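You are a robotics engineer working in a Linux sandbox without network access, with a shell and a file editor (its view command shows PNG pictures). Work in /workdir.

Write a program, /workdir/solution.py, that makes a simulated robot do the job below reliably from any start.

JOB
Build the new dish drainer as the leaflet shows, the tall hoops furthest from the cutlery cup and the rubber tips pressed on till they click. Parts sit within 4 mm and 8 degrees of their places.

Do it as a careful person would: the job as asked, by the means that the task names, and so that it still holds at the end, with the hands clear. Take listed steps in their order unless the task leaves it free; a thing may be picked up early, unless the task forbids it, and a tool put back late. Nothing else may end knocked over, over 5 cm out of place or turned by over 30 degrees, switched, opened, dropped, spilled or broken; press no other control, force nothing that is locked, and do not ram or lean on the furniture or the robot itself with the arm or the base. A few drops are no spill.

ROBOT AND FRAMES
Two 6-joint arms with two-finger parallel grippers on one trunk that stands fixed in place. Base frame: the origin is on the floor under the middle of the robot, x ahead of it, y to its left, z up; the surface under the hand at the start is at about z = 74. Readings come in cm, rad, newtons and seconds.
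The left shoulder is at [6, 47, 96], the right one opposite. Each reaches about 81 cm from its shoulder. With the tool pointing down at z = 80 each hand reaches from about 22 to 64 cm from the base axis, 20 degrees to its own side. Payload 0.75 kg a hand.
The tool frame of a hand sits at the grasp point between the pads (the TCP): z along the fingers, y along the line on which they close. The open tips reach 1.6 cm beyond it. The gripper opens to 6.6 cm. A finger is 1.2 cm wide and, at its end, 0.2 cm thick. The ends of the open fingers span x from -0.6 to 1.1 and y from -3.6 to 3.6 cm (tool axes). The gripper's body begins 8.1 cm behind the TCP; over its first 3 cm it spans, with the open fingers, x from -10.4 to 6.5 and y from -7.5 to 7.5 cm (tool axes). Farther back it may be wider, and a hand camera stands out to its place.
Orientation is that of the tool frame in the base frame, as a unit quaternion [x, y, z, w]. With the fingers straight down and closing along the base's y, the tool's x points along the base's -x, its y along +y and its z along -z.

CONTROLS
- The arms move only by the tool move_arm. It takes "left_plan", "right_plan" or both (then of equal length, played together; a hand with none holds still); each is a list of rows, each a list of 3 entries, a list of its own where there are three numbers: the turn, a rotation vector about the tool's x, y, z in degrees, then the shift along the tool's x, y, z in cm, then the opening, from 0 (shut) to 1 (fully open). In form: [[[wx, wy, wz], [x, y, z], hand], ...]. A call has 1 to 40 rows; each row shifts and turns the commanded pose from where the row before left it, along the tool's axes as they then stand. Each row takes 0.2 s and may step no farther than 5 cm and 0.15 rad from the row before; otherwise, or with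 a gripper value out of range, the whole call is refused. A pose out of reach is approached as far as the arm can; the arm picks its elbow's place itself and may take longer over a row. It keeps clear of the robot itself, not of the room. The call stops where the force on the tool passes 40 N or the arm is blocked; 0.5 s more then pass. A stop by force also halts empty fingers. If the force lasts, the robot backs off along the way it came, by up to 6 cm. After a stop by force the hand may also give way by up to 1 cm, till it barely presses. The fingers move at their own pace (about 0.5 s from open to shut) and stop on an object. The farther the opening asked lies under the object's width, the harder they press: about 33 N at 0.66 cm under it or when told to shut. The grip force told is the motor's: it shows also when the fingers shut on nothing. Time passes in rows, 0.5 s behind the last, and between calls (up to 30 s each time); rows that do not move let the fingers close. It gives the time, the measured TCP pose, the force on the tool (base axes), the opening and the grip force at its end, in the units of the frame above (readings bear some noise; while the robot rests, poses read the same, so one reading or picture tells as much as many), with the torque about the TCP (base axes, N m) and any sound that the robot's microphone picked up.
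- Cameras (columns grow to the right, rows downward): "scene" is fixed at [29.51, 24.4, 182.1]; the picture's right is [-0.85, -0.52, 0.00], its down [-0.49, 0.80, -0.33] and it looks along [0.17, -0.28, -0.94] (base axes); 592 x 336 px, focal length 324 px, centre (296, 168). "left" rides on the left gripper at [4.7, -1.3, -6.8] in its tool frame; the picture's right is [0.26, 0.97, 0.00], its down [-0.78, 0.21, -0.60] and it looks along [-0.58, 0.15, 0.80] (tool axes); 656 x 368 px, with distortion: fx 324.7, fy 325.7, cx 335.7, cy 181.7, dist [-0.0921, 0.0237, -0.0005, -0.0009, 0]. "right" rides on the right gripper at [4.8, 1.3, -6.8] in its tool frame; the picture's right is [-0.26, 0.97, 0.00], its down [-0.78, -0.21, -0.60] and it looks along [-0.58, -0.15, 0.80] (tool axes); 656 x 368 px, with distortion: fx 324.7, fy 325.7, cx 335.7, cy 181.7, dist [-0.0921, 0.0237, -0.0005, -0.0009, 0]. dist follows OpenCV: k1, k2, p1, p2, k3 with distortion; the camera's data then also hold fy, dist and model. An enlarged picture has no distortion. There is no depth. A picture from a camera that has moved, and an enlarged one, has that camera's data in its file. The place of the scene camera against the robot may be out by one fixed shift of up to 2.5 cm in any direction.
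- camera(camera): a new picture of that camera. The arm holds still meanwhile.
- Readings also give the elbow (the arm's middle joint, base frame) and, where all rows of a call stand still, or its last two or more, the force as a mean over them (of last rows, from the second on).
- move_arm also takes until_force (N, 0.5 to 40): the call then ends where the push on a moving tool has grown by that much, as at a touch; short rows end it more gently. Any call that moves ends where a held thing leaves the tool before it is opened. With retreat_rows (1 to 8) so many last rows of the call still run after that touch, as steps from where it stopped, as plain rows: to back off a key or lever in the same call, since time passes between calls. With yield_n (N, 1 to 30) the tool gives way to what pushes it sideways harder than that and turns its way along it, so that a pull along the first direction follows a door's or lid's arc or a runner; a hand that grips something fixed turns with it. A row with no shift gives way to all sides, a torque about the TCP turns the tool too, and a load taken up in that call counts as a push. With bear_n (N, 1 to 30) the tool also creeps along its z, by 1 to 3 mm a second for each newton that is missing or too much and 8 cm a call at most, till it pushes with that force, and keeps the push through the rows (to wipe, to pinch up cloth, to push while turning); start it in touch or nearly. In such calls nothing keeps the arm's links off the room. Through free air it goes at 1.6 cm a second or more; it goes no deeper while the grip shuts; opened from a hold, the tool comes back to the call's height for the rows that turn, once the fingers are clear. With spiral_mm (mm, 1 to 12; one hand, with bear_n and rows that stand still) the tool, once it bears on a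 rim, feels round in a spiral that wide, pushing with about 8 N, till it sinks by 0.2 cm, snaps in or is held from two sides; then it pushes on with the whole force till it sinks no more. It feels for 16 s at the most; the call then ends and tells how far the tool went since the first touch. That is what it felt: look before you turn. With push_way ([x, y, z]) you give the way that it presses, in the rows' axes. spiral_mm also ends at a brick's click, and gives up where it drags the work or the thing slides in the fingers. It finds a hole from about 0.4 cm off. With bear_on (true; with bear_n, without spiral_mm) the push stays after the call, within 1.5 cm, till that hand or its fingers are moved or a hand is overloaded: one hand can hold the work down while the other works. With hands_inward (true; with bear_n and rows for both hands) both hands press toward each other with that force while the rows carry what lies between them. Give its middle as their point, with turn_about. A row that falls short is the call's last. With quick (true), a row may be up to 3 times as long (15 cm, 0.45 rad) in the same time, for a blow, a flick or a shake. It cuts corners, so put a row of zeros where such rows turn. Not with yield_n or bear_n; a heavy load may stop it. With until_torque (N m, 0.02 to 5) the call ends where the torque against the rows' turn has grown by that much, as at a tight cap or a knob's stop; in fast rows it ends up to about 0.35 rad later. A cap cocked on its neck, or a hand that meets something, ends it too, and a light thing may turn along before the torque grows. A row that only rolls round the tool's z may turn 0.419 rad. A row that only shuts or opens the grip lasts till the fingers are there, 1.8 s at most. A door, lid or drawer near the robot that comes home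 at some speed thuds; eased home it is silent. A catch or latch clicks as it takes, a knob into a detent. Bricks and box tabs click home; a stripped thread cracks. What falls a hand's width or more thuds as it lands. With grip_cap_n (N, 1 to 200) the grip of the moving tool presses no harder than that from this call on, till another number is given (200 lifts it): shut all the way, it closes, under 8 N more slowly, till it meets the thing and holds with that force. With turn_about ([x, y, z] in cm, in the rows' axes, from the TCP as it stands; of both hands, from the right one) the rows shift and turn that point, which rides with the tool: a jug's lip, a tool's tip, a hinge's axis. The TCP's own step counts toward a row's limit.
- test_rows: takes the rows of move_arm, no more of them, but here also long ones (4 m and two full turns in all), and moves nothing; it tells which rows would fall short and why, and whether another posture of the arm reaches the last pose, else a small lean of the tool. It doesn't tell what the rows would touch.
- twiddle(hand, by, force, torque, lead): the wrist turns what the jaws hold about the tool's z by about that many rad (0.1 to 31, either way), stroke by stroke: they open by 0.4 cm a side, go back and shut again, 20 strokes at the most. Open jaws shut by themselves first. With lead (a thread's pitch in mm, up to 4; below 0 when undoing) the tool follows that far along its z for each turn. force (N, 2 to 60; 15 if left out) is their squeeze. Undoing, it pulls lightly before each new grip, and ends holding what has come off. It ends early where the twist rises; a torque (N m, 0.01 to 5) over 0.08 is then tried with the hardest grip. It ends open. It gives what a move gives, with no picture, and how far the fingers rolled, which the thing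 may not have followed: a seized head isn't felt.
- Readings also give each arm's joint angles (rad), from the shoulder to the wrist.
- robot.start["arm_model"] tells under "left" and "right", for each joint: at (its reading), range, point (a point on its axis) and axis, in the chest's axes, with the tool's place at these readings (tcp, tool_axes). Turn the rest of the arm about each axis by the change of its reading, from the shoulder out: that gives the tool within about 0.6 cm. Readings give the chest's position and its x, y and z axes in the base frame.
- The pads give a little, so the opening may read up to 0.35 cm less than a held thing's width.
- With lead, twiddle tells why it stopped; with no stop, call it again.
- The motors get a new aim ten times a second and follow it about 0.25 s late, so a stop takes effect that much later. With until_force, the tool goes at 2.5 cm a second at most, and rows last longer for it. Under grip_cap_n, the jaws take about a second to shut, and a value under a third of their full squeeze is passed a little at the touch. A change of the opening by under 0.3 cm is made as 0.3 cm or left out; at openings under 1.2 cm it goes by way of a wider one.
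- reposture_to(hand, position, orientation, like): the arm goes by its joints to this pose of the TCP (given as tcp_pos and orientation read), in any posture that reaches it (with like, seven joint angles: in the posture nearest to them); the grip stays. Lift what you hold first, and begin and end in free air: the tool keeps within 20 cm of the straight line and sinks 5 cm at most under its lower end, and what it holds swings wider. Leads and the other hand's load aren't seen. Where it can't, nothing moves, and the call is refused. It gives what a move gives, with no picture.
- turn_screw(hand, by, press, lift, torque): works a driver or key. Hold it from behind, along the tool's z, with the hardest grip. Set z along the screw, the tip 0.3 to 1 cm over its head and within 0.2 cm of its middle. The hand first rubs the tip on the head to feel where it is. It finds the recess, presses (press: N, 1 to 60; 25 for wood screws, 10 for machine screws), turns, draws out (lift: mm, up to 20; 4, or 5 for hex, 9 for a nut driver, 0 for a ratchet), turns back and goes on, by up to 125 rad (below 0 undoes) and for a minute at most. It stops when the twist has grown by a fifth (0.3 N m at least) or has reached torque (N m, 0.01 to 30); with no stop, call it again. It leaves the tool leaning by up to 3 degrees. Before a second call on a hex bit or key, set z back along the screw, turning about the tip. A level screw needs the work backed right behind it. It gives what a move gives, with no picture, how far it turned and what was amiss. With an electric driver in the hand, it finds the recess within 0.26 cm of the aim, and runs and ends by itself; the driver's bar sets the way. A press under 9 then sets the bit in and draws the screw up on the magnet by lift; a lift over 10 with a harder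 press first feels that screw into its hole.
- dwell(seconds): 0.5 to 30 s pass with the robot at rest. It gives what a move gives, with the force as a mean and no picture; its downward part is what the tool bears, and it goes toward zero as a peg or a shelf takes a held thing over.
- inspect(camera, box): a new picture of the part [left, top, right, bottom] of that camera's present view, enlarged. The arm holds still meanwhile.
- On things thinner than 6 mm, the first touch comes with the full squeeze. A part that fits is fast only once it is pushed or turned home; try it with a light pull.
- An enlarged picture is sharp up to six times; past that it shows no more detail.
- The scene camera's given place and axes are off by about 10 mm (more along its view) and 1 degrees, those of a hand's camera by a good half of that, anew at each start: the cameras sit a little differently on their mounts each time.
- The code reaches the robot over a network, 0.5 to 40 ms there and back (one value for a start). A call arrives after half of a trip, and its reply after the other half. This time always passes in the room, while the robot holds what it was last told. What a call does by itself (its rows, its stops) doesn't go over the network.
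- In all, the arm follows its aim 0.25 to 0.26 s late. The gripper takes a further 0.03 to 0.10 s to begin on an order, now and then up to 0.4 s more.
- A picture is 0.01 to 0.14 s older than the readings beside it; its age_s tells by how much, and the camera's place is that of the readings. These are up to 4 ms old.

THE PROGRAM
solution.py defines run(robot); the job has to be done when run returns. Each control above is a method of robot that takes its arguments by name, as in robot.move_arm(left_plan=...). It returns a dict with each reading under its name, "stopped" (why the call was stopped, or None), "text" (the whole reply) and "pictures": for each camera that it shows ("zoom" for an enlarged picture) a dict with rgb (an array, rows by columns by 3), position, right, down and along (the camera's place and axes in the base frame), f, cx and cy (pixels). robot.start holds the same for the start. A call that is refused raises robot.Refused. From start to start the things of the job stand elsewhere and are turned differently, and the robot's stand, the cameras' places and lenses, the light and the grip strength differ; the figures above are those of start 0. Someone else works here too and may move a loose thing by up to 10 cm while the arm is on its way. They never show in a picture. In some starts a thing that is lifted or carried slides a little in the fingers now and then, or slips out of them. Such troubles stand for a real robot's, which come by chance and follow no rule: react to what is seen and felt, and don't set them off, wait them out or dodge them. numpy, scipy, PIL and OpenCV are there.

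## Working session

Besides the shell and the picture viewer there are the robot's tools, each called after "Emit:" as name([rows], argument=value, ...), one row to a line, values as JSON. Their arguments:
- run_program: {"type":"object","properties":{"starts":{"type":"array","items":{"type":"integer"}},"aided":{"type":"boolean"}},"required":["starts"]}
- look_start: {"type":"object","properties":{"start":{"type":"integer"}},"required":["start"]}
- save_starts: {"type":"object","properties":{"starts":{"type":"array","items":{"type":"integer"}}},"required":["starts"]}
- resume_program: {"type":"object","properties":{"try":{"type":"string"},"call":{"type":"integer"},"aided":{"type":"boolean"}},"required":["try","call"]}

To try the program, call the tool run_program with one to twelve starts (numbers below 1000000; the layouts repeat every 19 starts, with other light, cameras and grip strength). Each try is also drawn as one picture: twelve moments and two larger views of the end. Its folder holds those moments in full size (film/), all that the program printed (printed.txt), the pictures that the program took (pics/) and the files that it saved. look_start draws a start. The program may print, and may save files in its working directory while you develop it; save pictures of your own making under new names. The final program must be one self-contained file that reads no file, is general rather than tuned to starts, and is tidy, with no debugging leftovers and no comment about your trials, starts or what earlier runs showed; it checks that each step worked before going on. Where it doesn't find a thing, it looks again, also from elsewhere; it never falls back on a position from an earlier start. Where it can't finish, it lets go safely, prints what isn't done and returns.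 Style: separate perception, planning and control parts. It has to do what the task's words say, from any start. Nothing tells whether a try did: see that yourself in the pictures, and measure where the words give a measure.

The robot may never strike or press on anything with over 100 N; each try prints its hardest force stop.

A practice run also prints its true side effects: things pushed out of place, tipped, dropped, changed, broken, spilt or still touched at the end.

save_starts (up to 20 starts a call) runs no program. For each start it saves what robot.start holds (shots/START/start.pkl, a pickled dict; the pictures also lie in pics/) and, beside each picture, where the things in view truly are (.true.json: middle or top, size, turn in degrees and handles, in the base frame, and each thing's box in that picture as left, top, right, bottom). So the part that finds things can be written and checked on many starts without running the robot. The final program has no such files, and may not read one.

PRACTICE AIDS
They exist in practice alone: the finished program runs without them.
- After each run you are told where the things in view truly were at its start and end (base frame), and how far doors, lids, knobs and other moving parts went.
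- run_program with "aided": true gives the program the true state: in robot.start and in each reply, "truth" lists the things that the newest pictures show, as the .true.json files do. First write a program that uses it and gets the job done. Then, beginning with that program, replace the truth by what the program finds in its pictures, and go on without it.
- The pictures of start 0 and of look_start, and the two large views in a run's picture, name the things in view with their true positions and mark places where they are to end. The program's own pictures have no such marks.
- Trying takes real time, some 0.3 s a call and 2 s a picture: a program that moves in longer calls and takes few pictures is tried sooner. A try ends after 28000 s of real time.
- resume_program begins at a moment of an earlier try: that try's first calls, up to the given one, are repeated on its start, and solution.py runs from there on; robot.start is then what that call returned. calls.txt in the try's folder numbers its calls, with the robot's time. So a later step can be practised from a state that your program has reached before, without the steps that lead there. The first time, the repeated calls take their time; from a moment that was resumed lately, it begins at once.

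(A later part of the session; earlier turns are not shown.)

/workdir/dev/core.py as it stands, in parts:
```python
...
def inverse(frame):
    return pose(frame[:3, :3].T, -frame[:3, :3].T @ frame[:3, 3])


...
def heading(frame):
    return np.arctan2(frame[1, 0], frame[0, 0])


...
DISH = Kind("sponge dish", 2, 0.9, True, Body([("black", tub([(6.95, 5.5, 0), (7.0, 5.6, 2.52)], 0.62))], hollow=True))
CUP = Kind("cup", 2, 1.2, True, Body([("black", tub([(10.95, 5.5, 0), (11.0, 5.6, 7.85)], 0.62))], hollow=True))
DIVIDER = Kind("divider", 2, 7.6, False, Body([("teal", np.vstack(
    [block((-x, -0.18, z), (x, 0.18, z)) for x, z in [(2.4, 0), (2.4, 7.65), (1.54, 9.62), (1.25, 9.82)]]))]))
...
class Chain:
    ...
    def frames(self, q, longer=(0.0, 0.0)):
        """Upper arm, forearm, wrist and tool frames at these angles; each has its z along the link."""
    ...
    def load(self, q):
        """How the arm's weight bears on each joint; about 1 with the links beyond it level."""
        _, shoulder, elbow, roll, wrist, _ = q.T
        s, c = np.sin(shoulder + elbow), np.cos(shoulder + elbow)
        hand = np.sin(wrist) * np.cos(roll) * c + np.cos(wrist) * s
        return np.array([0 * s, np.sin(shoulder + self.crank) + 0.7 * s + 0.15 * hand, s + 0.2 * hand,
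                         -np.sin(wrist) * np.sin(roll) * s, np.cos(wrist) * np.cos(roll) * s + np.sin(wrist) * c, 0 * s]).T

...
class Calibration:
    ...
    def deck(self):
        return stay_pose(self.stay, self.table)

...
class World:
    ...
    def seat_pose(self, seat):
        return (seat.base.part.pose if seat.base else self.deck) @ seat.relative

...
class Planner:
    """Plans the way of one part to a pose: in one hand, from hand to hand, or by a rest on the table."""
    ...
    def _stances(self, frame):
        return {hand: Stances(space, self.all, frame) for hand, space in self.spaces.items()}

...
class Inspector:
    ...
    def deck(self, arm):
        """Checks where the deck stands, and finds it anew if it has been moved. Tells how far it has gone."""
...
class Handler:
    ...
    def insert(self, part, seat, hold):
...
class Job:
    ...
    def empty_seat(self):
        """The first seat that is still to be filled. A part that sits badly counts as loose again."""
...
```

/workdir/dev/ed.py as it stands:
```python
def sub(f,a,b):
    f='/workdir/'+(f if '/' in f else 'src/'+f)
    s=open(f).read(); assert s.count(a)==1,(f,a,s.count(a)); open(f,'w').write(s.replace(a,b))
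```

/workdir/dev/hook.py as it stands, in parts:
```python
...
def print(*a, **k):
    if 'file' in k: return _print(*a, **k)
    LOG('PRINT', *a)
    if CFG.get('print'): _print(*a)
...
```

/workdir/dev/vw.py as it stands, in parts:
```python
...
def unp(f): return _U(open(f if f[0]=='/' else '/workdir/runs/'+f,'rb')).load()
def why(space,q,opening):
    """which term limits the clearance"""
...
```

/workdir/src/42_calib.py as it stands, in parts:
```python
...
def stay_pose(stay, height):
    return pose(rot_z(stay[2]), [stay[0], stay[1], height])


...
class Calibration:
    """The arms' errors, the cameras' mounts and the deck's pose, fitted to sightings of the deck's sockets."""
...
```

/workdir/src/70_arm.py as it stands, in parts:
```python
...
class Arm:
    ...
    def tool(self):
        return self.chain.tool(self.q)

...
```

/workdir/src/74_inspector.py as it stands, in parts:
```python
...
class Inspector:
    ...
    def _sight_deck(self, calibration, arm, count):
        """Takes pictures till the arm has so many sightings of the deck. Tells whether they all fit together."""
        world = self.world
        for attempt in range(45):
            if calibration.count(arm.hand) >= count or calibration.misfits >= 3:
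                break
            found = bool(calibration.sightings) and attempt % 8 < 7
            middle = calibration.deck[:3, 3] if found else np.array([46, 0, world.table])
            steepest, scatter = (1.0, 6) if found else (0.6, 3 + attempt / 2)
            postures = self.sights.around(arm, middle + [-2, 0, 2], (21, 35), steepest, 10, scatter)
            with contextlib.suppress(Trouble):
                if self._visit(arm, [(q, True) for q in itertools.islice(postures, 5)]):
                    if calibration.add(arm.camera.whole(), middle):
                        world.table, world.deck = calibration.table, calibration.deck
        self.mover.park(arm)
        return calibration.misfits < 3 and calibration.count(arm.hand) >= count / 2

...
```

```bash
cd /workdir/dev && cat > /tmp/t1.py <<'EOF'
import sys; sys.path.insert(0,'/workdir/dev')
from vw import *
import collections
job=unp('037_start81/state/16_162.pkl'); w=job.world
seat=job.empty_seat()
w.parts=[p for p in w.parts if p.placed or p.kind in (DISH,CUP,DIVIDER)]
part=[p for p in w.parts if p.kind is seat.kind and not p.placed][0]
print([(j,p.kind.name) for j,p in enumerate([p for p in w.parts if p is not part])])
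pl=Planner(w,part,w.seat_pose(seat))
s=pl._stances(w.seat_pose(seat))['right']
rows=[]
for i in range(len(s.choices)):
    g=s.choices[i]
    if not g.fits: continue
    for t in range(2):
        T=inverse(w.deck)@s.frames[t]@g.frame
        if abs(T[2,2])<0.9: continue
        ks=[list(why(s.space,q,g.opening).items())[0] for q in s.postures[:4,i,t]]
        k=min(ks,key=lambda kv:kv[1])
        rows.append((k[1],k[0],[kk[1] for kk in ks],T[:3,3].round(1),T[:3,0].round(1),T[:3,2].round(2),s.strain[i,t].round(2),s.postures[0,i,t].round(1)))
rows.sort(key=lambda r:-r[0])
for r in rows[:25]: print(*r)
print(w.deck.round(2), w.leaflet.round(2)); print(w.arms['right'].chain.__dict__.keys())
EOF
python3 /tmp/t1.py | cut -c1-200; cat ../src/25_robot_shape.py
```

```text
[(0, 'cup'), (1, 'divider'), (2, 'handle'), (3, 'handle'), (4, 'tall hoop'), (5, 'tall hoop'), (6, 'tall hoop'), (7, 'tall hoop'), (8, 'low hoop'), (9, 'low hoop'), (10, 'low hoop'), (11, 'low hoop'),
0.13 link3_thing11/19 [0.13, 1.04, 1.7, 0.46] [8.4 6.2 4.3] [0.  0.9 0.4] [ 0.    0.42 -0.91] 0.01 [ 0.8  0.7  1.5 -0.4  0.7 -1.8]
0.05 solid3_3 [0.05, 0.6, 1.04, 0.18] [8.4 6.2 4.4] [0.  0.9 0.3] [ 0.    0.34 -0.94] 0.01 [ 0.8  0.7  1.4 -0.3  0.8 -2. ]
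0.03 solid3_3 [0.03, 1.06, 1.32, 0.73] [8.4 4.6 4.5] [0.  1.  0.2] [ 0.    0.17 -0.98] 0.0 [ 0.8  0.8  1.4 -0.1  0.9 -2.2]
-0.82 link4_thing3/19 [-0.82, -0.2, 0.65, 0.1] [13.7  4.6  4.5] [0.  1.  0.2] [ 0.    0.17 -0.98] 0.0 [ 0.7  0.7  1.6 -0.1  0.8 -2.2]
-0.83 solid3_3 [-0.83, 0.02, 0.59, 0.06] [8.4 4.7 4.5] [0.  1.  0.1] [ 0.    0.09 -1.  ] 0.0 [ 0.7  0.8  1.3 -0.   1.  -2.3]
-0.83 solid3_3 [-0.83, 0.27, 0.48, -0.09] [8.4 6.3 4.4] [0.  1.  0.3] [ 0.    0.26 -0.97] 0.0 [ 0.8  0.8  1.4 -0.2  0.9 -2.1]
-0.86 link4_thing3/19 [-0.86, -0.08, 0.77, 0.24] [11.   4.4  4.5] [0.  1.  0.2] [ 0.    0.17 -0.98] 0.0 [ 0.7  0.7  1.5 -0.1  0.9 -2.2]
-0.87 link4_thing3/19 [-0.87, -0.29, 0.57, 0.31] [13.7  6.2  4.4] [0.  0.9 0.3] [ 0.    0.34 -0.94] 0.01 [ 0.7  0.6  1.6 -0.3  0.7 -2. ]
-0.9 link4_thing3/19 [-0.9, -0.23, 0.62, 0.12] [11.   4.2  4.4] [0.  0.9 0.3] [ 0.    0.34 -0.94] 0.01 [ 0.8  0.6  1.6 -0.3  0.7 -2. ]
-0.9 link4_thing3/19 [-0.9, -0.27, 0.53, 0.16] [11.   4.4  4.5] [-0.  -0.9 -0.4] [ 0.    0.42 -0.91] 0.01 [ 0.8  0.6  1.7 -0.5  0.6  1.3]
-0.9 link4_thing3/19 [-0.9, -0.32, 0.54, 0.08] [11.   4.2  4.3] [0.  0.9 0.4] [ 0.    0.42 -0.91] 0.02 [ 0.8  0.6  1.7 -0.5  0.6 -1.8]
-0.91 link4_thing3/19 [-0.91, -0.34, 0.51, 0.34] [11.   6.2  4.3] [0.  0.9 0.4] [ 0.    0.42 -0.91] 0.01 [ 0.8  0.7  1.6 -0.5  0.6 -1.8]
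-0.91 link4_thing3/19 [-0.91, -0.34, 0.51, 0.34] [11.   6.2  4.3] [0.  0.9 0.4] [ 0.    0.42 -0.91] 0.01 [ 0.8  0.7  1.6 -0.5  0.6 -1.8]
-0.91 link4_thing3/19 [-0.91, -0.32, 0.54, 0.01] [11.   7.2  4.3] [0.  0.9 0.4] [ 0.    0.42 -0.91] 0.01 [ 0.8  0.7  1.6 -0.5  0.7 -1.9]
-0.91 link4_thing3/19 [-0.91, -0.23, 0.62, 0.19] [11.   5.2  4.4] [0.  0.9 0.3] [ 0.    0.34 -0.94] 0.01 [ 0.8  0.7  1.6 -0.3  0.7 -2. ]
-0.91 link4_thing3/19 [-0.91, -0.31, 0.54, 0.13] [11.   5.2  4.3] [0.  0.9 0.4] [ 0.    0.42 -0.91] 0.01 [ 0.8  0.7  1.6 -0.5  0.6 -1.8]
-0.91 link4_thing3/19 [-0.91, -0.16, 0.7, 0.18] [11.   4.3  4.4] [0.  1.  0.3] [ 0.    0.26 -0.97] 0.0 [ 0.7  0.7  1.5 -0.2  0.8 -2.1]
-0.92 link4_thing3/19 [-0.92, -0.18, 0.68, 0.21] [11.   6.2  4.4] [0.  0.9 0.3] [ 0.    0.34 -0.94] 0.01 [ 0.7  0.7  1.5 -0.3  0.7 -2. ]
-0.92 link4_thing3/19 [-0.92, -0.18, 0.68, 0.21] [11.   6.2  4.4] [0.  0.9 0.3] [ 0.    0.34 -0.94] 0.01 [ 0.7  0.7  1.5 -0.3  0.7 -2. ]
-0.92 link4_thing3/19 [-0.92, -0.13, 0.72, 0.24] [11.   5.3  4.4] [0.  1.  0.3] [ 0.    0.26 -0.97] 0.0 [ 0.7  0.7  1.5 -0.2  0.8 -2.1]
-0.99 solid3_3 [-0.99, -0.13, 0.72, -0.09] [11.   4.5  4.5] [0.  1.  0.1] [ 0.    0.09 -1.  ] 0.0 [ 0.7  0.7  1.4 -0.   1.  -2.3]
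-0.99 solid3_4 [-0.99, 0.1, 0.34, -0.16] [8.4 8.  4.3] [0.  0.9 0.4] [ 0.    0.42 -0.91] 0.01 [ 0.8  0.8  1.4 -0.4  0.7 -1.9]
-1.01 link4_thing3/19 [-1.01, -0.42, 0.43, 0.26] [13.7  6.2  4.3] [0.  0.9 0.4] [ 0.    0.42 -0.91] 0.01 [ 0.7  0.6  1.7 -0.5  0.6 -1.9]
-1.08 solid3_3 [-1.08, -0.08, 0.58, -0.18] [11.   5.4  4.5] [0.  1.  0.2] [ 0.    0.17 -0.98] 0.0 [ 0.7  0.7  1.4 -0.1  0.9 -2.2]
-1.15 solid3_3 [-1.15, -0.08, 0.48, -0.26] [11.   6.3  4.4] [0.  1.  0.3] [ 0.    0.26 -0.97] 0.0 [ 0.7  0.7  1.5 -0.2  0.8 -2.1]
[[-0.02  1.    0.   41.15]
 [-1.   -0.02  0.   -2.87]
 [ 0.    0.    1.   73.96]
 [ 0.    0.    0.    1.  ]] [[-0.15  0.99  0.   34.56]
 [-0.99 -0.15  0.   -4.97]
 [ 0.    0.    1.   73.71]
 [ 0.    0.    0.    1.  ]]
dict_keys(['side', 'shoulder', 'upper', 'crank', 'fore', 'hand', 'limits', 'error'])
# ======================================================================================
# The robot's own shape
# ======================================================================================
# A finger's cross-sections: tool z, from x, to x, inner and outer face beyond the half opening.
FINGER = [(1.75, -0.45, 0.85, 0.0, 0.22), (-4.8, -3.15, 2.2, 0.55, 2.9), (-7.2, -2.4, 2.0, 0.6, 2.9)]
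LINKS = [Body([("robot", block((-8, -4, -4), (4, 4, 33)))], 2.0),
         Body([("robot", block((-3, -4, -3), (3, 4, 32.5)))], 2.0),
         Body([("robot", block((-3, -3.5, -2.5), (4.5, 3.5, 7)))], 1.5)]


@functools.cache
def palm_body(hand):
    side = SIDE[hand]
    blocks = [((-3.1, -7.6, -9.8), (1.9, 7.6, -7.1)), ((-4.1, -2.4, -13.8), (3.0, 2.4, -8.4)),
              ((-12.5, -2.8, -14.5), (-4.0, 2.8, -9.3)), ((1.8, -0.2 * side, -9.4), (6.5, 2.8 * side, -6.8))]
    return Body([("robot", block(*corners)) for corners in blocks], 1.0)


@functools.cache
def _finger_body(tenths):
    pieces = []
    for side in (-1, 1):
        rings = [block((x0, side * (tenths / 20 + inner), z), (x1, side * (tenths / 20 + outer), z))
                 for z, x0, x1, inner, outer in FINGER]
        pieces += [np.vstack(rings), np.vstack([rings[1], block((1.5, rings[1][0, 1], -5.6), (2.7, rings[1][2, 1], -3.4))])]
    return Body([("robot", corners) for corners in pieces], 0.5)


def finger_body(opening):
    return _finger_body(int(round(opening * 10)))


PLATFORM = Body([("robot", block((-25, -60, 60), (18, 60, 83.3)))]
                + [("robot", block((-4, y - 7, 83), (13, y + 7, 101))) for y in (-47, 47)])
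TRUNK = Body([("robot", block((-40, -22, 60), (8, 22, 200)))])


def arm_things(hand, chain, q, opening):
    """The (body, pose) pairs of an arm at these readings, from the upper arm to the fingers."""
    tool = chain.tool(q)
    return [*zip(LINKS, chain.frames(q + chain.error[:6])), (palm_body(hand), tool), (finger_body(opening), tool)]
```

```bash
cd /workdir && python3 - <<'EOF'
import json,glob
for n in range(19):
    f=glob.glob(f'shots/{n}/pics/*scene*.true.json')[0]
    d=json.load(open(f))
    if n==0: print(json.dumps(d)[:600])
    things=d if isinstance(d,list) else d.get('things',d)
    out=[]
    for t in things:
        nm=t.get('name') or t.get('what')
        if any(k in nm for k in ('deck','tray','leaflet')): out.append('%s %s %s'%(nm[:12],t.get('middle'),t.get('turn') or t.get('turn_deg')))
    print(n,' | '.join(out))
EOF
cat dev/rob.py dev/sim.py
```

```text
{"time_s": 0.0, "things": [{"name": "drainer deck", "centre": [48.1, -9.8, 75.5], "size": [35.0, 24.0, 3.0], "yaw": -87.0, "tilt": 0, "foot_top_z": [74.0, 77.0], "box": [244, 113, 350, 219]}, {"name": "tall plate hoop", "centre": [53.4, 32.8, 79.3], "size": [0.6, 9.8, 9.9], "yaw": -93.0, "tilt": 0, "foot_top_z": [74.4, 84.3], "box": [197, 256, 228, 276]}, {"name": "tall plate hoop", "centre": [37.7, 24.9, 79.3], "size": [0.6, 9.8, 9.9], "yaw": -93.0, "tilt": 0, "foot_top_z": [74.4, 84.3], "box": [256, 261, 283, 281]}, {"name": "tall plate hoop", "centre": [53.1, 24.2, 79.3], "size": [0.6, 9.8,
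0 drainer deck None None
1 drainer deck None None
2 drainer deck None None
3 drainer deck None None
4 drainer deck None None
5 drainer deck None None
6 drainer deck None None
7 drainer deck None None
8 drainer deck None None
9 drainer deck None None
10 drainer deck None None
11 drainer deck None None
12 drainer deck None None
13 drainer deck None None
14 drainer deck None None
15 drainer deck None None
16 drainer deck None None
17 drainer deck None None
18 drainer deck None None
"""offline plans with random arm errors and the drawing policy"""
from sim import *
def play2(n,seed):
    job=layout(n); w=job.world; r=np.random.default_rng(seed); out=[]
    for a in w.arms.values():
        a.chain.error[:6]=r.normal(size=6)*np.radians([1.2,.3,.3,3,1.8,3]); a.chain.error[6:9]=r.normal(size=3)*.25
        a.q=a.chain.reach(pose(axes(-Z,Y),[30,-40*SIDE[a.hand],108]))
    S=pose(None,[*r.normal(size=2)*.6,0]); w.deck=w.leaflet=S@w.deck
    for p in w.parts: p.pose=S@p.pose
    home={a:a.q for a in w.arms.values()}
    for seat in job.seats:
        txt=''
        for k in range(9):
            part,plan=job.choose(seat)
            if (seat.kind is DISH or not plan.way) and (d:=job.overreach(seat)):
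                try: hold_on_deck(w,w.arms['right'])
                except Trouble: txt+='!'
                d-=.3; w.deck=shifted(w.deck@LEDGE_PLACE,-d*w.deck[:3,1])@pose(rot_z(-.03*d))@inverse(LEDGE_PLACE); txt+='D'; continue
            if not plan.way or (part.holder and plan.way=='insert'):
                txt+='' if plan.way else 'FAIL'
                part.pass_to(None,seat=seat); part.pose=w.seat_pose(seat); seat.part=part; break
            if not part.holder: txt+='%.0f'%plan.cost; h=plan.first; part.pose=h.frame
            elif plan.way=='rest':
                txt+='r'; part.pass_to(None); part.pose=plan.second.frame; continue
            else: h=plan.second; txt+='p'; part.pose=h.frame
            part.pass_to(None); h.arm.q=h.arm.chain.reach(h.frame@h.grasp.frame); part.pass_to(h.arm,h.grasp)
        else: txt+='LOOP'; break
        for a in home: a.q=home[a]
        out.append(txt)
    return out
for a in sys.argv[2:]:
    for seed in eval(sys.argv[1]):
        t=time.time(); o=play2(int(a),seed*100+int(a)); print(a,seed,*o,'%.0fs'%(time.time()-t),flush=True)
"""offline planning check on the true layouts"""
import sys,pickle,json,glob,time; sys.path.insert(0,'/workdir/dev')
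from core import *
np.set_printoptions(precision=2,suppress=True,linewidth=200)
class Fake:
    def __init__(s,n): s.start=pickle.load(open(f'/workdir/shots/{n}/start.pkl','rb'))
def layout(n):
    t={}
    for f in glob.glob(f'/workdir/shots/{n}/pics/*.true.json'):
        d=json.load(open(f)); d=d if isinstance(d,list) else d['things']
        for o in d: t[(o['name'],tuple(o['centre']))]=o
    t=list(t.values()); job=Job(Fake(n)); w=job.world; w.surveyed=True
    P=lambda o,z,dy=0: pose(rot_z(np.radians(o['yaw']+dy)),[*o['centre'][:2],z])
    w.deck=w.leaflet=P([o for o in t if 'deck' in o['name']][0],74)
    hs=[o for o in t if 'handle' in o['name']]
    for h in hs:
        F=P(h,74.4,90)
        for k,kind in enumerate([HANDLE,LOW_HOOP,TALL_HOOP,LOW_HOOP,TALL_HOOP]): w.parts.append(Part(w,kind,F@pose(None,[0,4.3*k,0])))
    F=P([o for o in t if 'cup' in o['name']][0],74.4,90)
    for kind,x,y,a in [(CUP,0,0,0),(DISH,-3.1,-12,0),(DIVIDER,5.5,-12,90)]+[(POST,12.3,2-5.5*k,0) for k in range(3)]+[(TIP,-11.6,2-5.5*k,0) for k in range(3)]:
        w.parts.append(Part(w,kind,F@pose(rot_z(np.radians(a)),[x,y,0])))
    for a in w.arms.values(): a.q=a.chain.reach(pose(axes(-Z,Y),[30,-40*SIDE[a.hand],108]))
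    return job
def desc(h):
    g=h.grasp.frame; T=h.frame@g
    return '%s(%.1f,%.1f p%d l%d c%.1f)'%(h.arm.hand[0],*apply(g,[.15,0,.6])[[0,2]],np.degrees(np.arccos(np.clip(-g[2,2],-1,1))),np.degrees(np.arcsin(abs(g[2,1]))),h.cost)
def play(n,verbose=True):
    job=layout(n); w=job.world; out=[]
    for seat in job.seats:
        t=time.time(); txt=''
        for k in range(6):
            try: part,plan=job.choose(seat)
            except Trouble: txt+=' FAIL'; part=[p for p in w.parts if p.kind is seat.kind and not p.placed][0]; plan=None
            if plan is None or (part.holder and plan.way=='insert'):
                if plan: txt+=' in '+desc(plan.second)
                part.pass_to(None,seat=seat); part.pose=w.seat_pose(seat); seat.part=part; break
            if not part.holder:
                txt+=' [%.1f] pick '%plan.cost+desc(plan.first); h=plan.first; part.pose=h.frame
            elif plan.way=='rest':
                txt+=' rest'; part.pass_to(None); part.pose=plan.second.frame; continue
            else: h=plan.second; txt+=' pass'; part.pose=h.frame
            part.pass_to(None); h.arm.q=h.arm.chain.exact(h.frame@h.grasp.frame,h.arm.chain.reach(h.frame@h.grasp.frame)); part.pass_to(h.arm,h.grasp)
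        out.append(txt)
        if verbose or 'FAIL' in txt: print(n,seat.kind.name,txt,'%.1fs'%(time.time()-t),flush=True)
    return out
if __name__=='__main__':
    for n in map(int,sys.argv[1:]): play(n)
```

```bash
cd /workdir && python3 - <<'EOF'
import json,glob
for n in range(19):
    t={}
    for f in glob.glob(f'shots/{n}/pics/*.true.json'):
        for o in json.load(open(f))['things']: t.setdefault(o['name'],o)
    print(n,*['%s %s %s'%(k[-6:],t[k]['centre'][:2],t[k]['yaw']) for k in t if any(s in k for s in ('deck','tray','leaflet','cup'))])
EOF
grep -c . runs/037_start81/calls.txt; cat src/42_calib.py
```

```text
0 r deck [48.1, -9.8] -87.0 ry cup [44.8, -35.8] -90.0
1 r deck [56.7, 0.9] -87.0 ry cup [52.3, -26.4] -90.0
2 r deck [43.0, 6.1] -86.0 ry cup [37.9, -20.7] -91.0
3 r deck [43.8, -4.6] -95.0 ry cup [39.8, -30.8] -90.0
4 r deck [47.7, 0.1] -93.0 ry cup [44.8, -25.8] -90.0
5 r deck [40.9, -3.0] -91.0 ry cup [39.8, -30.3] -93.0
6 r deck [53.8, 0.2] -87.0 ry cup [49.8, -25.8] -90.0
7 r deck [52.5, 5.2] -91.0 ry cup [50.3, -20.6] -92.0
8 r deck [48.2, -3.5] -91.0 ry cup [45.7, -30.4] -86.0
9 r deck [53.5, -14.5] -87.0 ry cup [49.8, -40.8] -90.0
10 r deck [41.9, -4.9] -92.0 ry cup [39.8, -30.8] -90.0
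11 r deck [52.3, 0.6] -87.0 ry cup [48.4, -25.5] -90.0
12 r deck [47.0, -4.0] -91.0 ry cup [46.7, -30.7] -95.0
13 r deck [48.4, 1.8] -89.0 ry cup [44.6, -25.0] -94.0
14 r deck [53.6, -3.8] -83.0 ry cup [49.8, -30.8] -90.0
15 r deck [56.6, 1.1] -91.0 ry cup [56.6, -25.9] -96.0
16 r deck [52.2, -9.1] -96.0 ry cup [51.7, -36.5] -92.0
17 r deck [41.4, -8.7] -93.0 ry cup [39.4, -35.4] -86.0
18 r deck [42.6, 0.8] -84.0 ry cup [39.8, -25.8] -90.0
244
# ======================================================================================
# Perception: the deck's sockets, and the calibration of the arms on them
# ======================================================================================
def find_rings(view, height, middle, reach=32.0):
    """Places and pixels of light rings round dark holes at this height."""
    step = 0.1
    xs, ys = np.meshgrid(np.arange(-reach, reach, step) + middle[0], np.arange(-reach, reach, step) + middle[1])
    pixels = view.project(np.stack([xs, ys, np.full_like(xs, height)], axis=-1)).astype(np.float32)
    image = cv2.GaussianBlur(np.log(cv2.remap(view.gray, pixels, None, cv2.INTER_LINEAR) + 10), (0, 0), 0.7)
    response = np.zeros_like(image)
    for hole, wall in np.unique(SOCKETS[:, 3:], axis=0) / step:
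        def around(radius):
            moves = [np.float32([[1, 0, radius * np.cos(a)], [0, 1, radius * np.sin(a)]])
                     for a in np.arange(10) * np.pi / 5]
            return np.array([cv2.warpAffine(image, m, image.shape[::-1]) for m in moves])
        rim = around((hole + wall) / 2)
        rise = np.sort(rim - around(hole / 2), axis=0)
        evenness = (rise[0] + rise.mean(axis=0)) / 2 - rim.std(axis=0)
        response = np.maximum(response, np.where(rise[0] > 0.03, evenness, 0))
    peaks = (response == cv2.dilate(response, np.ones((13, 13), np.uint8))) & (response > 0.12)
    peaks &= view.inside(pixels, 3)
    best = np.argsort(-response[peaks])[:60]
    return np.c_[xs[peaks], ys[peaks]][best], pixels[peaks][best].astype(float)


def fit_pattern(model, places, everything):
    """Where all points of the pattern lie if those in model lie at places, allowing for a slight perspective."""
    ones, zeros = np.c_[model, np.ones(len(model))], np.zeros((len(model), 3))
    middle = places.mean(axis=0)
    x, y = (places - middle).T
    rows = np.vstack([np.c_[ones, zeros, -model * x[:, None]], np.c_[zeros, ones, -model * y[:, None]],
                      np.c_[np.zeros((2, 6)), np.eye(2) * 20]])
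    warp = np.r_[np.linalg.lstsq(rows, np.r_[x, y, 0, 0], rcond=None)[0], 1].reshape(3, 3)
    mapped = np.c_[everything, np.ones(len(everything))] @ warp.T
    return mapped[:, :2] / mapped[:, 2:] + middle


def match_sockets(places):
    """Indices of the sockets and of their rings under the best placing of the deck's pattern, or None."""
    model = SOCKETS[:, :2]
    if len(places) < 8:
        return None
    tree, found, tried = cKDTree(places), [], set()
    steps = places[None] - places[:, None]
    for a, b in zip(*np.nonzero(abs(np.linalg.norm(steps, axis=2) / HOOP_PITCH - 1) < 0.25)):
        along = steps[a, b] / HOOP_PITCH
        miss, c = tree.query(places[a] + np.array([-along[1], along[0]]) * HOOP_SPAN)
        if miss > 2.2:
            continue
        for first in range(0, 14, 2):
            guess = (model - model[first]) @ np.array([along, steps[a, c] / HOOP_SPAN]) + places[a]
            for tolerance in (0.7, 0.8, 0.6, 0.35):
                miss, ring = tree.query(guess)
                socket = np.nonzero(miss < tolerance)[0]
                ring = ring[socket]
                key = (tolerance, tuple(socket), tuple(ring))
                if len(set(ring)) < max(5, len(ring)) or np.ptp(model[socket, 1]) < 5 or key in tried:
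                    break
                tried.add(key)
                guess = fit_pattern(model[socket], places[ring], model)
            else:
                found.append((len(socket) + np.sum(socket >= 16), socket, ring))
    if not found:
        return None
    score, socket, ring = max(found, key=lambda entry: entry[0])
    pairs = set(zip(socket, ring))
    rival = max([entry[0] for entry in found if len(pairs & set(zip(*entry[1:]))) < 3], default=0)
    return (socket, ring) if len(socket) >= 9 and score >= rival + 2 else None


def pattern_stay(sockets, places):
    """The x, y and turn of the deck if these sockets lie at these places."""
    flat = cv2.estimateAffinePartial2D(SOCKETS[sockets, :2], places, method=cv2.LMEDS)[0]
    return np.array([flat[0, 2], flat[1, 2], np.arctan2(flat[1, 0], flat[0, 0])])


def stay_pose(stay, height):
    return pose(rot_z(stay[2]), [stay[0], stay[1], height])


def camera_from_points(view, guess, points, pixels):
    def misses(step):
        return np.r_[(view.project(points, nudged(guess, step)) - pixels).ravel(), step * 0.01]
    return nudged(guess, least_squares(misses, np.zeros(6), method="lm").x)


def socket_centres(view, camera, which):
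    """Sub-pixel centres of those of these sockets that show a clean hole; camera is in the deck's frame."""
    angles = np.arange(20) * np.pi / 10
    ways = np.c_[np.cos(angles), np.sin(angles), np.zeros(20)]
    basis = np.c_[ways[:, :2], np.ones(20)]
    offsets = np.linspace(-0.2, 0.2, 21)
    image = cv2.GaussianBlur(view.gray, (0, 0), 0.6)
    kept, centres = [], []
    for index in which:
        centre, radius = SOCKETS[index, :3].copy(), SOCKETS[index, 3]
        for _ in range(3):
            pixels = view.project(centre + (radius + offsets)[None, :, None] * ways[:, None], camera)
            slope = ndimage.gaussian_filter1d(sample(image, pixels), 1.0, axis=1, order=1, mode="nearest")
            weight = np.maximum(slope - 0.5 * slope.max(axis=1, keepdims=True), 0) + 1e-9
            edge = weight @ offsets / weight.sum(axis=1)
            fit = np.linalg.lstsq(basis, edge, rcond=None)[0]
            centre[:2] += fit[:2]
        clean = np.std(edge - basis @ fit) < 0.035 and abs(fit[2]) < 0.07 and slope.max(axis=1).min() > 0.4
        if clean and view.inside(pixels).all():
            kept.append(index)
            centres.append(view.project(centre, camera))
    return np.array(kept, int), np.array(centres).reshape(-1, 2)


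class Sighting:
    """A camera's pose against the deck, and how sure each of its directions is."""

    def __init__(self, view, guess, points, pixels):
        self.hand, self.q = view.hand, view.q
        camera = camera_from_points(view, guess, points, pixels)
        at = view.project(points, camera)
        noise = 0.15 + 0.08 * view.focal[0] / 325
        slope = np.array([(view.project(points, nudged(camera, step)) - at).ravel() / 1e-5 / noise
                          for step in np.eye(6) * 1e-5]).T
        spread = np.linalg.inv(slope.T @ slope + np.eye(6) * 0.01) + np.diag([0.001 ** 2] * 3 + [0.025 ** 2] * 3)
        sizes, ways = np.linalg.eigh(spread)
        self.back, self.weight = inverse(camera), (ways / np.sqrt(sizes)).T

    def miss(self, camera):
        m = self.back @ camera
        return self.weight @ [(m[2, 1] - m[1, 2]) / 2, (m[0, 2] - m[2, 0]) / 2, (m[1, 0] - m[0, 1]) / 2, *m[:3, 3]]


class Calibration:
    """The arms' errors, the cameras' mounts and the deck's pose, fitted to sightings of the deck's sockets."""

    MOUNT_SPREAD = np.r_[np.radians([0.6] * 3), [0.5] * 3]

    def __init__(self, cameras):
        self.cameras = cameras
        self.sightings, self.misfits = [], 0
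        self.stay, self.table = None, TABLE_Z

    @property
    def deck(self):
        return stay_pose(self.stay, self.table)

    def count(self, hand):
        return sum(seen.hand == hand for seen in self.sightings)

    def add(self, view, middle):
        """Finds the sockets in a picture and fits anew. Tells whether they were found."""
        places, pixels = find_rings(view, self.table + SOCKETS[0, 2], middle)
        pairs = match_sockets(places)
        if pairs is None:
            return False
        sockets, rings = pairs
        stay = pattern_stay(sockets, places[rings])
        guess = inverse(stay_pose(stay, self.table)) @ view.pose
        camera = camera_from_points(view, guess, SOCKETS[sockets, :3], pixels[rings])
        sockets, centres = socket_centres(view, camera, range(len(SOCKETS)))
        if len(sockets) < 6 or np.ptp(SOCKETS[sockets, 1]) < 5 or gap(guess, camera)[1] > 0.3:
            return False
        self.stay = self.stay if self.sightings else stay
        return self._take(Sighting(view, camera, SOCKETS[sockets, :3], centres))

    def _take(self, sighting):
        """Keeps a sighting if it fits the others; those that do not are counted as long as they follow each other."""
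        before = self._pack()
        self.sightings.append(sighting)
        self.misfits = 0 if self._fit() < 6 else self.misfits + 1
        if self.misfits:
            self.sightings.pop()
            self._unpack(before)
        return not self.misfits

    def _pack(self):
        arms = [np.r_[camera.chain.error / Chain.SPREAD, camera.error / self.MOUNT_SPREAD]
                for camera in self.cameras.values()]
        return np.concatenate([*arms, [(self.table - TABLE_Z) / 0.3], self.stay])

    def _unpack(self, values):
        for camera, own in zip(self.cameras.values(), np.split(values[:-4], 2)):
            camera.chain.error, camera.error = own[:-6] * Chain.SPREAD, own[-6:] * self.MOUNT_SPREAD
        self.table, self.stay = TABLE_Z + values[-4] * 0.3, values[-3:]

    def _residuals(self, values):
        self._unpack(values)
        mounts, deck = {hand: camera.mount for hand, camera in self.cameras.items()}, inverse(self.deck)
        return np.concatenate([seen.miss(deck @ self.cameras[seen.hand].chain.tool(seen.q) @ mounts[seen.hand])
                               for seen in self.sightings] + [values[:-3]])

    def _fit(self):
        """Fits all unknowns and gives the miss of the worst fitting picture or unknown, in units of its spread."""
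        values = self._pack()
        for _ in range(5):
            at = self._residuals(values)
            slope = np.array([(self._residuals(values + step) - at) / 1e-5 for step in np.eye(len(values)) * 1e-5]).T
            step = np.linalg.lstsq(slope, -at, rcond=1e-9)[0]
            values = values + step
            if np.abs(slope @ step).max() < 0.5:
                break
        misses, unknowns = np.split(self._residuals(values), [6 * len(self.sightings)])
        return max(np.abs(unknowns).max() * 1.2, np.linalg.norm(misses.reshape(-1, 6), axis=1).max())
```

```bash
cd /workdir && python3 - <<'EOF'
import sys; sys.path.insert(0,'dev')
from ed import sub
sub('74_inspector.py','''        world = self.world
        for _ in range(4):
            calibration = Calibration({hand: arm.camera for hand, arm in world.arms.items()})
            done = all(self._sight_deck(calibration, world.arms[hand], count)
                       for hand, count in [("left", 10), ("right", 16), ("left", 16)])
            if world.leaflet is None and len(calibration.sightings) > 2:
                world.leaflet = world.deck
            if done:
                return
''','''        world, earliest = self.world, []
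        for _ in range(4):
            calibration = Calibration({hand: arm.camera for hand, arm in world.arms.items()})
            done = all(self._sight_deck(calibration, world.arms[hand], count)
                       for hand, count in [("left", 10), ("right", 16), ("left", 16)])
            earliest = earliest if len(earliest) > 2 else calibration.sightings[:3]
            if done:
                world.leaflet = calibration.deck_as_seen(earliest)
                return
''')
sub('42_calib.py','''    def count(self, hand):''','''    def deck_as_seen(self, sightings):
        """Where the deck stood at the time of these sightings."""
        frames = [self.cameras[seen.hand].chain.tool(seen.q) @ self.cameras[seen.hand].mount @ seen.back for seen in sightings]
        return stay_pose(np.median([[*frame[:2, 3], heading(frame)] for frame in frames], axis=0), self.table)

    def count(self, hand):''')
EOF
cat src/70_arm.py; grep -h "PRINT" runs/0[2-3][0-6]*/log.txt runs/02[7-9]*/log.txt 2>/dev/null | sed 's/.*PRINT //' | sort | uniq -c | sort -rn | head -40
```

```text
# ======================================================================================
# Control: one arm
# ======================================================================================
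NO_FORCE = np.zeros(3)


class Arm:
    """Drives one arm by its joints, making up for their sag and friction."""

    SAG = np.array([0, 0.015, 0.010, 0.011, 0.007, 0])
    FRICTION = np.array([0.0045, 0.001, 0.0072, 0.0028, 0.0016, 0.0055])
    LOADED_FRICTION = np.array([0, 0.0095, 0, 0, 0, 0])
    STIFFNESS = 100 * np.array([120, 225, 200, 45, 70, 10])

    def __init__(self, robot, hand):
        self.robot, self.hand = robot, hand
        self.chain = Chain(hand, robot.start)
        self.camera = HandCamera(robot, hand, self.chain)
        self.read(robot.start)
        self.trim, self.way = np.zeros(6), np.zeros(6)
        self.aim, self.jaws, self.in_step = self.q, 1.0, False
        self.gripped, self.snaps = 0.0, 0

    def read(self, reply):
        self.reply = reply
        self.q = joint_reading(reply, self.hand, self.chain)
        self.opening = reply[self.hand + "_opening"]

    @property
    def tool(self):
        return self.chain.tool(self.q)

    @property
    def emptied(self):
        """Whether what the jaws had gripped has gone."""
        return self.opening < 0.4 * self.gripped

    def shape(self, q=None, opening=None):
        return arm_things(self.hand, self.chain, self.q if q is None else q, self.opening if opening is None else opening)

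    def _aim_for(self, q, force=NO_FORCE):
        """The command that brings the joints to q, each coming the way it last went. If the tool is held up there, the soft
        joints are bent so that it presses with this force."""
        load = self.chain.load(q)
        bend = force @ self.chain.jacobian(q)[:3] / self.STIFFNESS
        return q - self.SAG * load + self.way * (self.FRICTION + self.LOADED_FRICTION * abs(load)) + self.trim + bend

    def _rows(self, aim, pace):
        """Rows that take the command to these joint angles."""
        count = 1
        while True:
            poses = [self.chain.forward(self.aim + (aim - self.aim) * k / count) for k in range(count + 1)]
            steps = [inverse(a) @ b for a, b in zip(poses, poses[1:])]
            worst = max(np.max(np.divide(gap(np.eye(4), step), (4.8, 0.145))) for step in steps) / pace
            if worst <= 1:
                self.aim = aim
                return [[np.degrees(rotation_vector(step[:3, :3])).tolist(), step[:3, 3].tolist(), self.jaws]
                        for step in steps]
            count = max(count + 1, int(count * worst))

    def _still(self, count):
        return [[[0, 0, 0], [0, 0, 0], self.jaws]] * count

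    def _play(self, rows):
        for first in range(0, len(rows), 40):
            self.read(self.robot.move_arm(**{self.hand + "_plan": rows[first:first + 40]}))
            self.snaps += any(line.startswith("heard") and ("snap" in line or "click" in line)
                              for line in self.reply["text"].splitlines())
            if self.reply["stopped"] or "out of reach" in self.reply["text"]:
                self.way[:], self.aim, self.in_step = 0, self.q, False
                raise Trouble(f"the {self.hand} arm stopped: {self.reply['stopped'] or 'out of reach'}")
            if self.emptied:
                raise Trouble(f"the {self.hand} hand has lost what it held")

    def synchronise(self):
        """Makes the robot's command the same as the one kept here. Needs free air."""
        self.trim[:] = 0
        self.aim = self._aim_for(self.q)
        tool = self.chain.forward(self.aim)
        try:
            self.read(self.robot.reposture_to(hand=self.hand, position=tool[:3, 3].tolist(),
                                              orientation=Rotation.from_matrix(tool[:3, :3]).as_quat().tolist(),
                                              like=np.insert(self.aim, 2, 0).tolist()))
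            self.in_step = True
        except self.robot.Refused:
            self.aim = self.q

    def follow(self, path, pace=1.0, pause=0, learn=0.0, force=NO_FORCE):
        """Goes through these joint readings, with pause rows of rest at each."""
        rows, last = [], self.q
        for q in path:
            self.way = np.clip((q - last) / 0.0015, -1, 1)
            rows += self._rows(self._aim_for(q, force), pace) + self._still(pause)
            last = q
        self._play(rows)
        self.trim = np.clip(self.trim + learn * (last - self.q), -0.02, 0.02)

    def glide(self, tool, speed=6.0, force=NO_FORCE):
        """Goes to this pose along a straight line."""
        start = self.tool
        count = int(max(np.divide(gap(start, tool), (1.0, 0.08)))) + 1
        path = self.chain.reach(np.array([between(start, tool, (k + 1) / count) for k in range(count)]))
        if self.chain.room(path).min() < min(self.chain.room(self.q) - 0.02, -0.12) or abs(np.diff([self.q, *path], axis=0)).max() > 1:
            raise Trouble(f"the {self.hand} arm cannot go straight there")
        self.follow(path, speed / 24, force=force)

    def miss(self, tool, points):
        """By how much these points of the tool would have to move for it to be at this pose."""
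        return apply(tool, points) - apply(self.tool, points)

    def settle(self, tool, points, tolerance, tries=6):
        """Brings these points of the tool within tolerance of their places. Gives the miss that is left."""
        for attempt in range(tries + 1):
            miss = np.linalg.norm(self.miss(tool, points) * (1, 1, 0.4), axis=1).max()
            if miss < tolerance or attempt == tries:
                return miss
            self.follow([self.chain.reach(tool)], learn=0.5)

    def bear(self, q, force, direction=-Z):
        """Makes the tool, held up at readings q, press in this direction with this force."""
        self._play(self._rows(self._aim_for(q, force * direction), 0.15))

    def set_jaws(self, opening):
        """Opens or shuts the jaws to this width."""
        jaws = float(np.clip(opening / FULL_OPENING, 0, 1))
        if jaws != self.jaws:
            self.jaws, self.gripped = jaws, 0.0
            self._play(self._still(1))

    def grip(self):
        """Shuts the jaws, and gives the width at which they stop."""
        self.set_jaws(0)
        self.gripped = self.opening
        return self.gripped

    def feel(self):
        """Stands still for a moment, so that the jaws follow what they hold."""
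        self.read(self.robot.dwell(seconds=1.0))
     53 Looking again, as no way was found to bring the sponge dish to its place.
     48 The sponge dish does not sit right.
     35 Looking again, as the sponge dish did not go in.
     17 Looking again, as the cup did not go in.
     15 The drainer is built.
     14 Looking again, as no way was found to bring the post to its place.
     12 Trying again: the fingers did not close on the cup.
     11 Looking again, as the low hoop did not go in.
     10 Looking again, as the tall hoop did not go in.
      9 Looking again, as the post did not go in.
      8 Looking again, as the right arm cannot go straight there.
      7 Looking again, as the tip did not go in.
      6 no click
      6 Looking again, as the tall hoop has slid in the fingers.
      5 The cup does not sit right.
      4 gave up the sponge dish would not go in
      4 Looking again, as the handle did not go in.
      3 Looking again, as the deck was not found again.
      3 Looking again, as the cup is not where it was.
      2 Looking again, as the right arm finds no way aside.
      2 Looking again, as the left arm finds no way aside.
      2 Gave up: no way was found to bring the tip to its place. Not put in: tip (1), sponge dish (1), cup (1), divider (1)
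      1 Trying again: the right arm finds no free way.
      1 Trying again: the low hoop did not go in.
      1 Trying again: the handle did not go in.
      1 The tall hoop does not sit right.
      1 The post does not sit right.
      1 Looking again, as the tip is not where it was.
      1 Looking again, as the sponge dish is not where it was.
      1 Looking again, as the right hand has lost what it held.
      1 Looking again, as the right arm stopped: stopped in row 5 (right hand): the force on the tool passed its limit at 40 N (the readings are from after the stop) (hand on the other arm); the commanded pose is now the measured one.
      1 Looking again, as the right arm stopped: out of reach.
      1 Looking again, as the low hoop has slid in the fingers.
      1 Looking again, as the fingers did not get round the sponge dish.
      1 Looking again, as the divider did not go in.
      1 Looking again, as the cup has slid in the fingers.
      1 Looking again, as not found: divider.
      1 Gave up: the post would not go in. Not put in: post (3), tip (3), sponge dish (1), cup (1), divider (1)
      1 Gave up: one mishap followed another. Not put in: tip (1), sponge dish (1), cup (1), divider (1)
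      1 Gave up: one mishap followed another. Not put in: post (3), tip (3), sponge dish (1), cup (1), divider (1)
```

```bash
cd /workdir && grep -l "has lost what" runs/*/log.txt; grep -c "slid in" runs/03[16]*/log.txt; grep -h "slid in" -B6 runs/031*/log.txt runs/036*/log.txt | cut -c1-170 | grep -E "in_hand|PRINT|measure" | head -40; cat dev/hook.py | head -120
```

```text
runs/036_start74/log.txt
runs/037_start76/log.txt
runs/037_start78/log.txt
runs/037_start79/log.txt
runs/037_start80/log.txt
runs/037_start82/log.txt
runs/037_start84/log.txt
runs/037_start86/log.txt
runs/031_start19/log.txt:0
runs/031_start20/log.txt:4
runs/031_start21/log.txt:0
runs/031_start22/log.txt:0
runs/031_start25/log.txt:0
runs/031_start26/log.txt:0
runs/031_start27/log.txt:0
runs/031_start28/log.txt:2
runs/036_start67/log.txt:0
runs/036_start68/log.txt:0
runs/036_start69/log.txt:0
runs/036_start70/log.txt:0
runs/036_start71/log.txt:2
runs/036_start72/log.txt:0
runs/036_start73/log.txt:0
runs/036_start74/log.txt:2
 422  872    = measure right ->  fit q0.98 n204 v2 d0.042 step [-5.   1.1  5.8] [-0.11  0.12 -0.08] 029_measure
 422  872   = in_hand low hoop[54.73 -0.08 91.55 h68 l43.4] ->  
 422  872  PRINT Looking again, as the low hoop has slid in the fingers.
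1201 2330    = measure left 0.80 1 ->  fit q0.69 n54 v1 d0.067 step [-0.  0.  0.] [-0.05 -0.01  0.  ] 095_measure
1206 2343    = measure left ->  fit q0.88 n234 v2 d0.041 step [-1.1  6.7 -0.3] [0.08 0.09 0.53] 096_measure
1206 2343   = in_hand cup[49.00 -11.29 81.43 h179 l6.7] ->  
1206 2343  PRINT Looking again, as the cup has slid in the fingers.
 345  621    = measure right 0.80 1 ->  fit q0.97 n143 v1 d0.033 step [ 0. -0. -0.] [ 0.02  0.04 -0.01] 024_measure
 350  630    = measure right ->  fit q0.97 n279 v2 d0.037 step [ 0.6 -4.9  0. ] [-0.18  0.02  0.23] 025_measure
 350  630   = in_hand tall hoop[48.18 -5.02 81.93 h-176 l4.6] ->  
 350  630  PRINT Looking again, as the tall hoop has slid in the fingers.
 301  589    = measure right 0.80 1 ->  fit q0.98 n137 v1 d0.037 step [-0. -0.  0.] [ 0.07 -0.02 -0.02] 019_measure
 306  604    = measure right ->  fit q0.95 n256 v2 d0.033 step [-0.4  6.8  0.2] [-0.21  0.04 -0.06] 020_measure
 306  604   = in_hand tall hoop[47.25 2.99 81.97 h-172 l6.8] ->  
 306  604  PRINT Looking again, as the tall hoop has slid in the fingers.
 372  708    = measure right 0.80 1 ->  fit q0.97 n112 v1 d0.041 step [-0.  0.  0.] [ 0.05  0.03 -0.01] 023_measure
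 379  721    = measure right ->  fit q0.70 n286 v3 d0.051 step [-0.1 -0.9 -1. ] [ 0.06  0.05 -0.03] 024_measure
 379  721   = in_hand tall hoop[36.80 -2.31 82.96 h177 l11.4] ->  
 379  721  PRINT Looking again, as the tall hoop has slid in the fingers.
# ---------------- development hook (never part of the final file) ----------------
import os, time, pickle, traceback, re, sys
np.set_printoptions(precision=2, suppress=True, linewidth=200)
_L = dict(depth=0, calls=0, clock=0.0, pic=0, t0=time.time(), truth={})
def LOG(*a):
    with open('log.txt', 'a') as f: print('%4d %4.0f ' % (_L['calls'], _L['clock']) + ' ' * _L['depth'], *a, file=f)
def _pz(T): return '[%.2f %.2f %.2f h%.0f l%.1f]' % (*T[:3, 3], np.degrees(heading(T)), np.degrees(lean(T)))
def _d(o):
    if isinstance(o, Part): return o.kind.name + _pz(o.pose)
    if isinstance(o, Arm): return o.hand
    if isinstance(o, Seat): return 'seat ' + o.kind.name
    if isinstance(o, Hold):
        g = o.grasp.frame
        return '%s(%.1f,%.1f,%.1f p%d l%d c%.1f)' % (o.arm.hand[0], *apply(g, [.15, 0, .6]), np.degrees(np.arccos(np.clip(-g[2, 2], -1, 1))), np.degrees(np.arcsin(min(1, abs(g[2, 1])))), o.cost)
    if isinstance(o, Plan): return 'plan %.1f %s %s %s' % (o.cost, _d(o.first), o.way, _d(o.second)) if o.way else 'noplan'
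    if isinstance(o, Fit): return 'fit q%.2f n%d v%d d%.3f step %s %s' % (o.quality, o.count, len(o.views), o.doubt, np.degrees(o.step[:3]).round(1), o.step[3:].round(2))
    if isinstance(o, (float, np.floating)): return '%.2f' % o
    if isinstance(o, (bool, np.bool_, int, str)): return str(o)
    if type(o) is tuple: return ' '.join(map(_d, o))
    return ''
class _Robot:
    def __init__(s, r): s.r = r; s.start = r.start; s.Refused = r.Refused
    def __getattr__(s, n):
        def call(**k):
            _L['calls'] += 1
            try: o = getattr(s.r, n)(**k)
            except s.Refused as e:
                LOG('REFUSED', n, str(e)[:200]); raise
            _L['clock'] = o.get('clock', _L['clock']); _L['last'] = o
            odd = [l for l in o['text'].split('\n') if l.strip() and not re.match(r'stops so far|(left|right)_|clock|chest|Picture|picture|(left|right) joints allow', l)]
            odd = [l for l in odd if l not in _L.setdefault('plain', set())]
            if n in ('camera', 'inspect'): odd = []
            if odd or o['stopped']: LOG('!!', n, o['stopped'], ' | '.join(odd)[:260], [o.get(h + '_joint angles') for h in HANDS] if o['stopped'] or 'leant' in o['text'] else '')
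            for t in o.get('truth') or []: _L['truth'].setdefault(t['name'], []).append(t)
            return o
        return call
def _draw(f):
    ims = []; k = 0
    for o in getattr(f, 'outlines', []):
        im = (255 * (o.view.rgb / 255.) ** .65).astype(np.uint8)
        for p in o.pixels:
            ok = f.matched[k] if hasattr(f, 'matched') and k < len(f.matched) else 0
            cv2.circle(im, tuple(int(round(a)) for a in p), 1, (0, 255, 0) if ok else (255, 0, 0), -1); k += 1
        ims.append(cv2.resize(im, (492, 276), interpolation=cv2.INTER_AREA))
    return ims
def _save(ims, name):
    if not ims: return ''
    os.makedirs('dbg', exist_ok=True); _L['pic'] += 1; n = '%03d_%s' % (_L['pic'], name)
    cv2.imwrite('dbg/' + n + '.jpg', np.hstack(ims)[:, :, ::-1], [cv2.IMWRITE_JPEG_QUALITY, 80]); return n
def _wrap(cls, name, pre=True):
    f = getattr(cls, name)
    def g(self, *a, **k):
        head = ' '.join(x for x in map(_d, a) if x)
        if pre: LOG('>', name, head)
        _L['depth'] += 1; _L['fit'] = None
        try: r = f(self, *a, **k)
        except Trouble as e:
            _L['depth'] -= 1; LOG('X', name, e, _fitinfo(name, True)); raise
        _L['depth'] -= 1
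        after = ' '.join(_d(x) for x in a if isinstance(x, Part))
        if isinstance(r, Fit): _L['fit'] = r
        info = _fitinfo(name, r is None and name == 'measure')
        if not pre: LOG('=', name, head if not after else after, '->', _d(r) if not isinstance(r, Fit) else '', info)
        return r
    setattr(cls, name, g)
def _fitinfo(name, bad):
    f = _L.get('fit'); _L['fit'] = None
    if f is None or name not in ('measure', 'glance'): return ''
    if bad or f.quality < CFG.get('keep', 0.5):
        pickle.dump((f.views, f.subject), open('fit_%03d.pkl' % (_L['pic'] + 1), 'wb'))
    return _d(f) + ' ' + _save(_draw(f), name)
_fi = Fit.__init__
def _fi2(s, *a, **k): _fi(s, *a, **k); _L['fit'] = s
Fit.__init__ = _fi2
for c, names in [(Handler, 'pick hand_over set_down insert draw_deck put_away'), (Inspector, 'calibrate'), (Job, 'survey recover find_anew check')]:
    for n in names.split(): _wrap(c, n)
for c, names in [(Inspector, 'measure glance deck _deck_anew in_hand at_rest near_hand'), (Job, 'choose'), (Arm, 'settle'), (Handler, '_line_up _lower _press _tip_in'), (Mover, 'park')]:
    for n in names.split(): _wrap(c, n, False)
_lw = Handler._lower
def _lw2(s, part, goal):
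    r = _lw(s, part, goal)
    if not r and CFG.get('diag'):
        try:
            told = apply(part.pose, part.body.feet) - apply(goal, part.body.feet)
            f = s.inspector._held(part)
            if f:
                seen = apply(f.pose, part.body.feet) - apply(goal, part.body.feet)
                LOG('DIAG told', told[[0, -1]].round(2).tolist(), 'seen', seen[[0, -1]].round(2).tolist(), 'lean %.1f %.1f' % (np.degrees(lean(part.pose)), np.degrees(lean(f.pose))))
            o = s.world.other(part.holder); v = o.camera.zoom(apply(goal, block(part.body.low - 1, np.r_[part.body.high[:2] + 1, 3])), o.q)
            LOG(_save([(255 * (v.rgb / 255.) ** .55).astype(np.uint8)], 'feet'))
        except Trouble as e: LOG('DIAG failed', e)
    return r
Handler._lower = _lw2
_ti = Handler._line_up
def _ti2(s, part, goal):
    if part.body.hollow: LOG('CORNER', goal[:2, 2].round(2))
    return _ti(s, part, goal)
Handler._line_up = _ti2
_gl = Arm.glide
def _gl2(s, tool, speed=6.0, *a):
    _gl(s, tool, speed, *a)
    if speed in (2, 2.4) and CFG.get('slow'): LOG('slow miss', (s.tool - tool)[:3, 3].round(2), 'turn %.1f' % np.degrees(gap(s.tool, tool)[1]))
Arm.glide = _gl2
_ho = Sights.held_out
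def _ho2(s, arm):
    r = _ho(s, arm); LOG('HELD OUT', len(r)); return r
Sights.held_out = _ho2
_se = Job.seated
def _se2(s, seat):
    if seat.base and not seat.base.part: return _se(s, seat)
    p = seat.part; g = s.world.seat_pose(seat); r = inverse(g) @ p.pose
    if getattr(p, '_shown', None) is p.relative: return _se(s, seat)
    p._shown = p.relative
    LOG('SEATED', p.kind.name, (apply(r, p.body.middle) - p.body.middle).round(2), 'lean %.1f' % np.degrees(lean(r)), 'turn %.1f' % np.degrees(wrapped(heading(r), np.pi)) if p.kind.turns == 2 else '')
    return _se(s, seat)
Job.seated = _se2
_sj = Arm.set_jaws
def _sj2(s, o):
    _sj(s, o)
    if o == 0: LOG('gripped', s.hand, s.opening)
```

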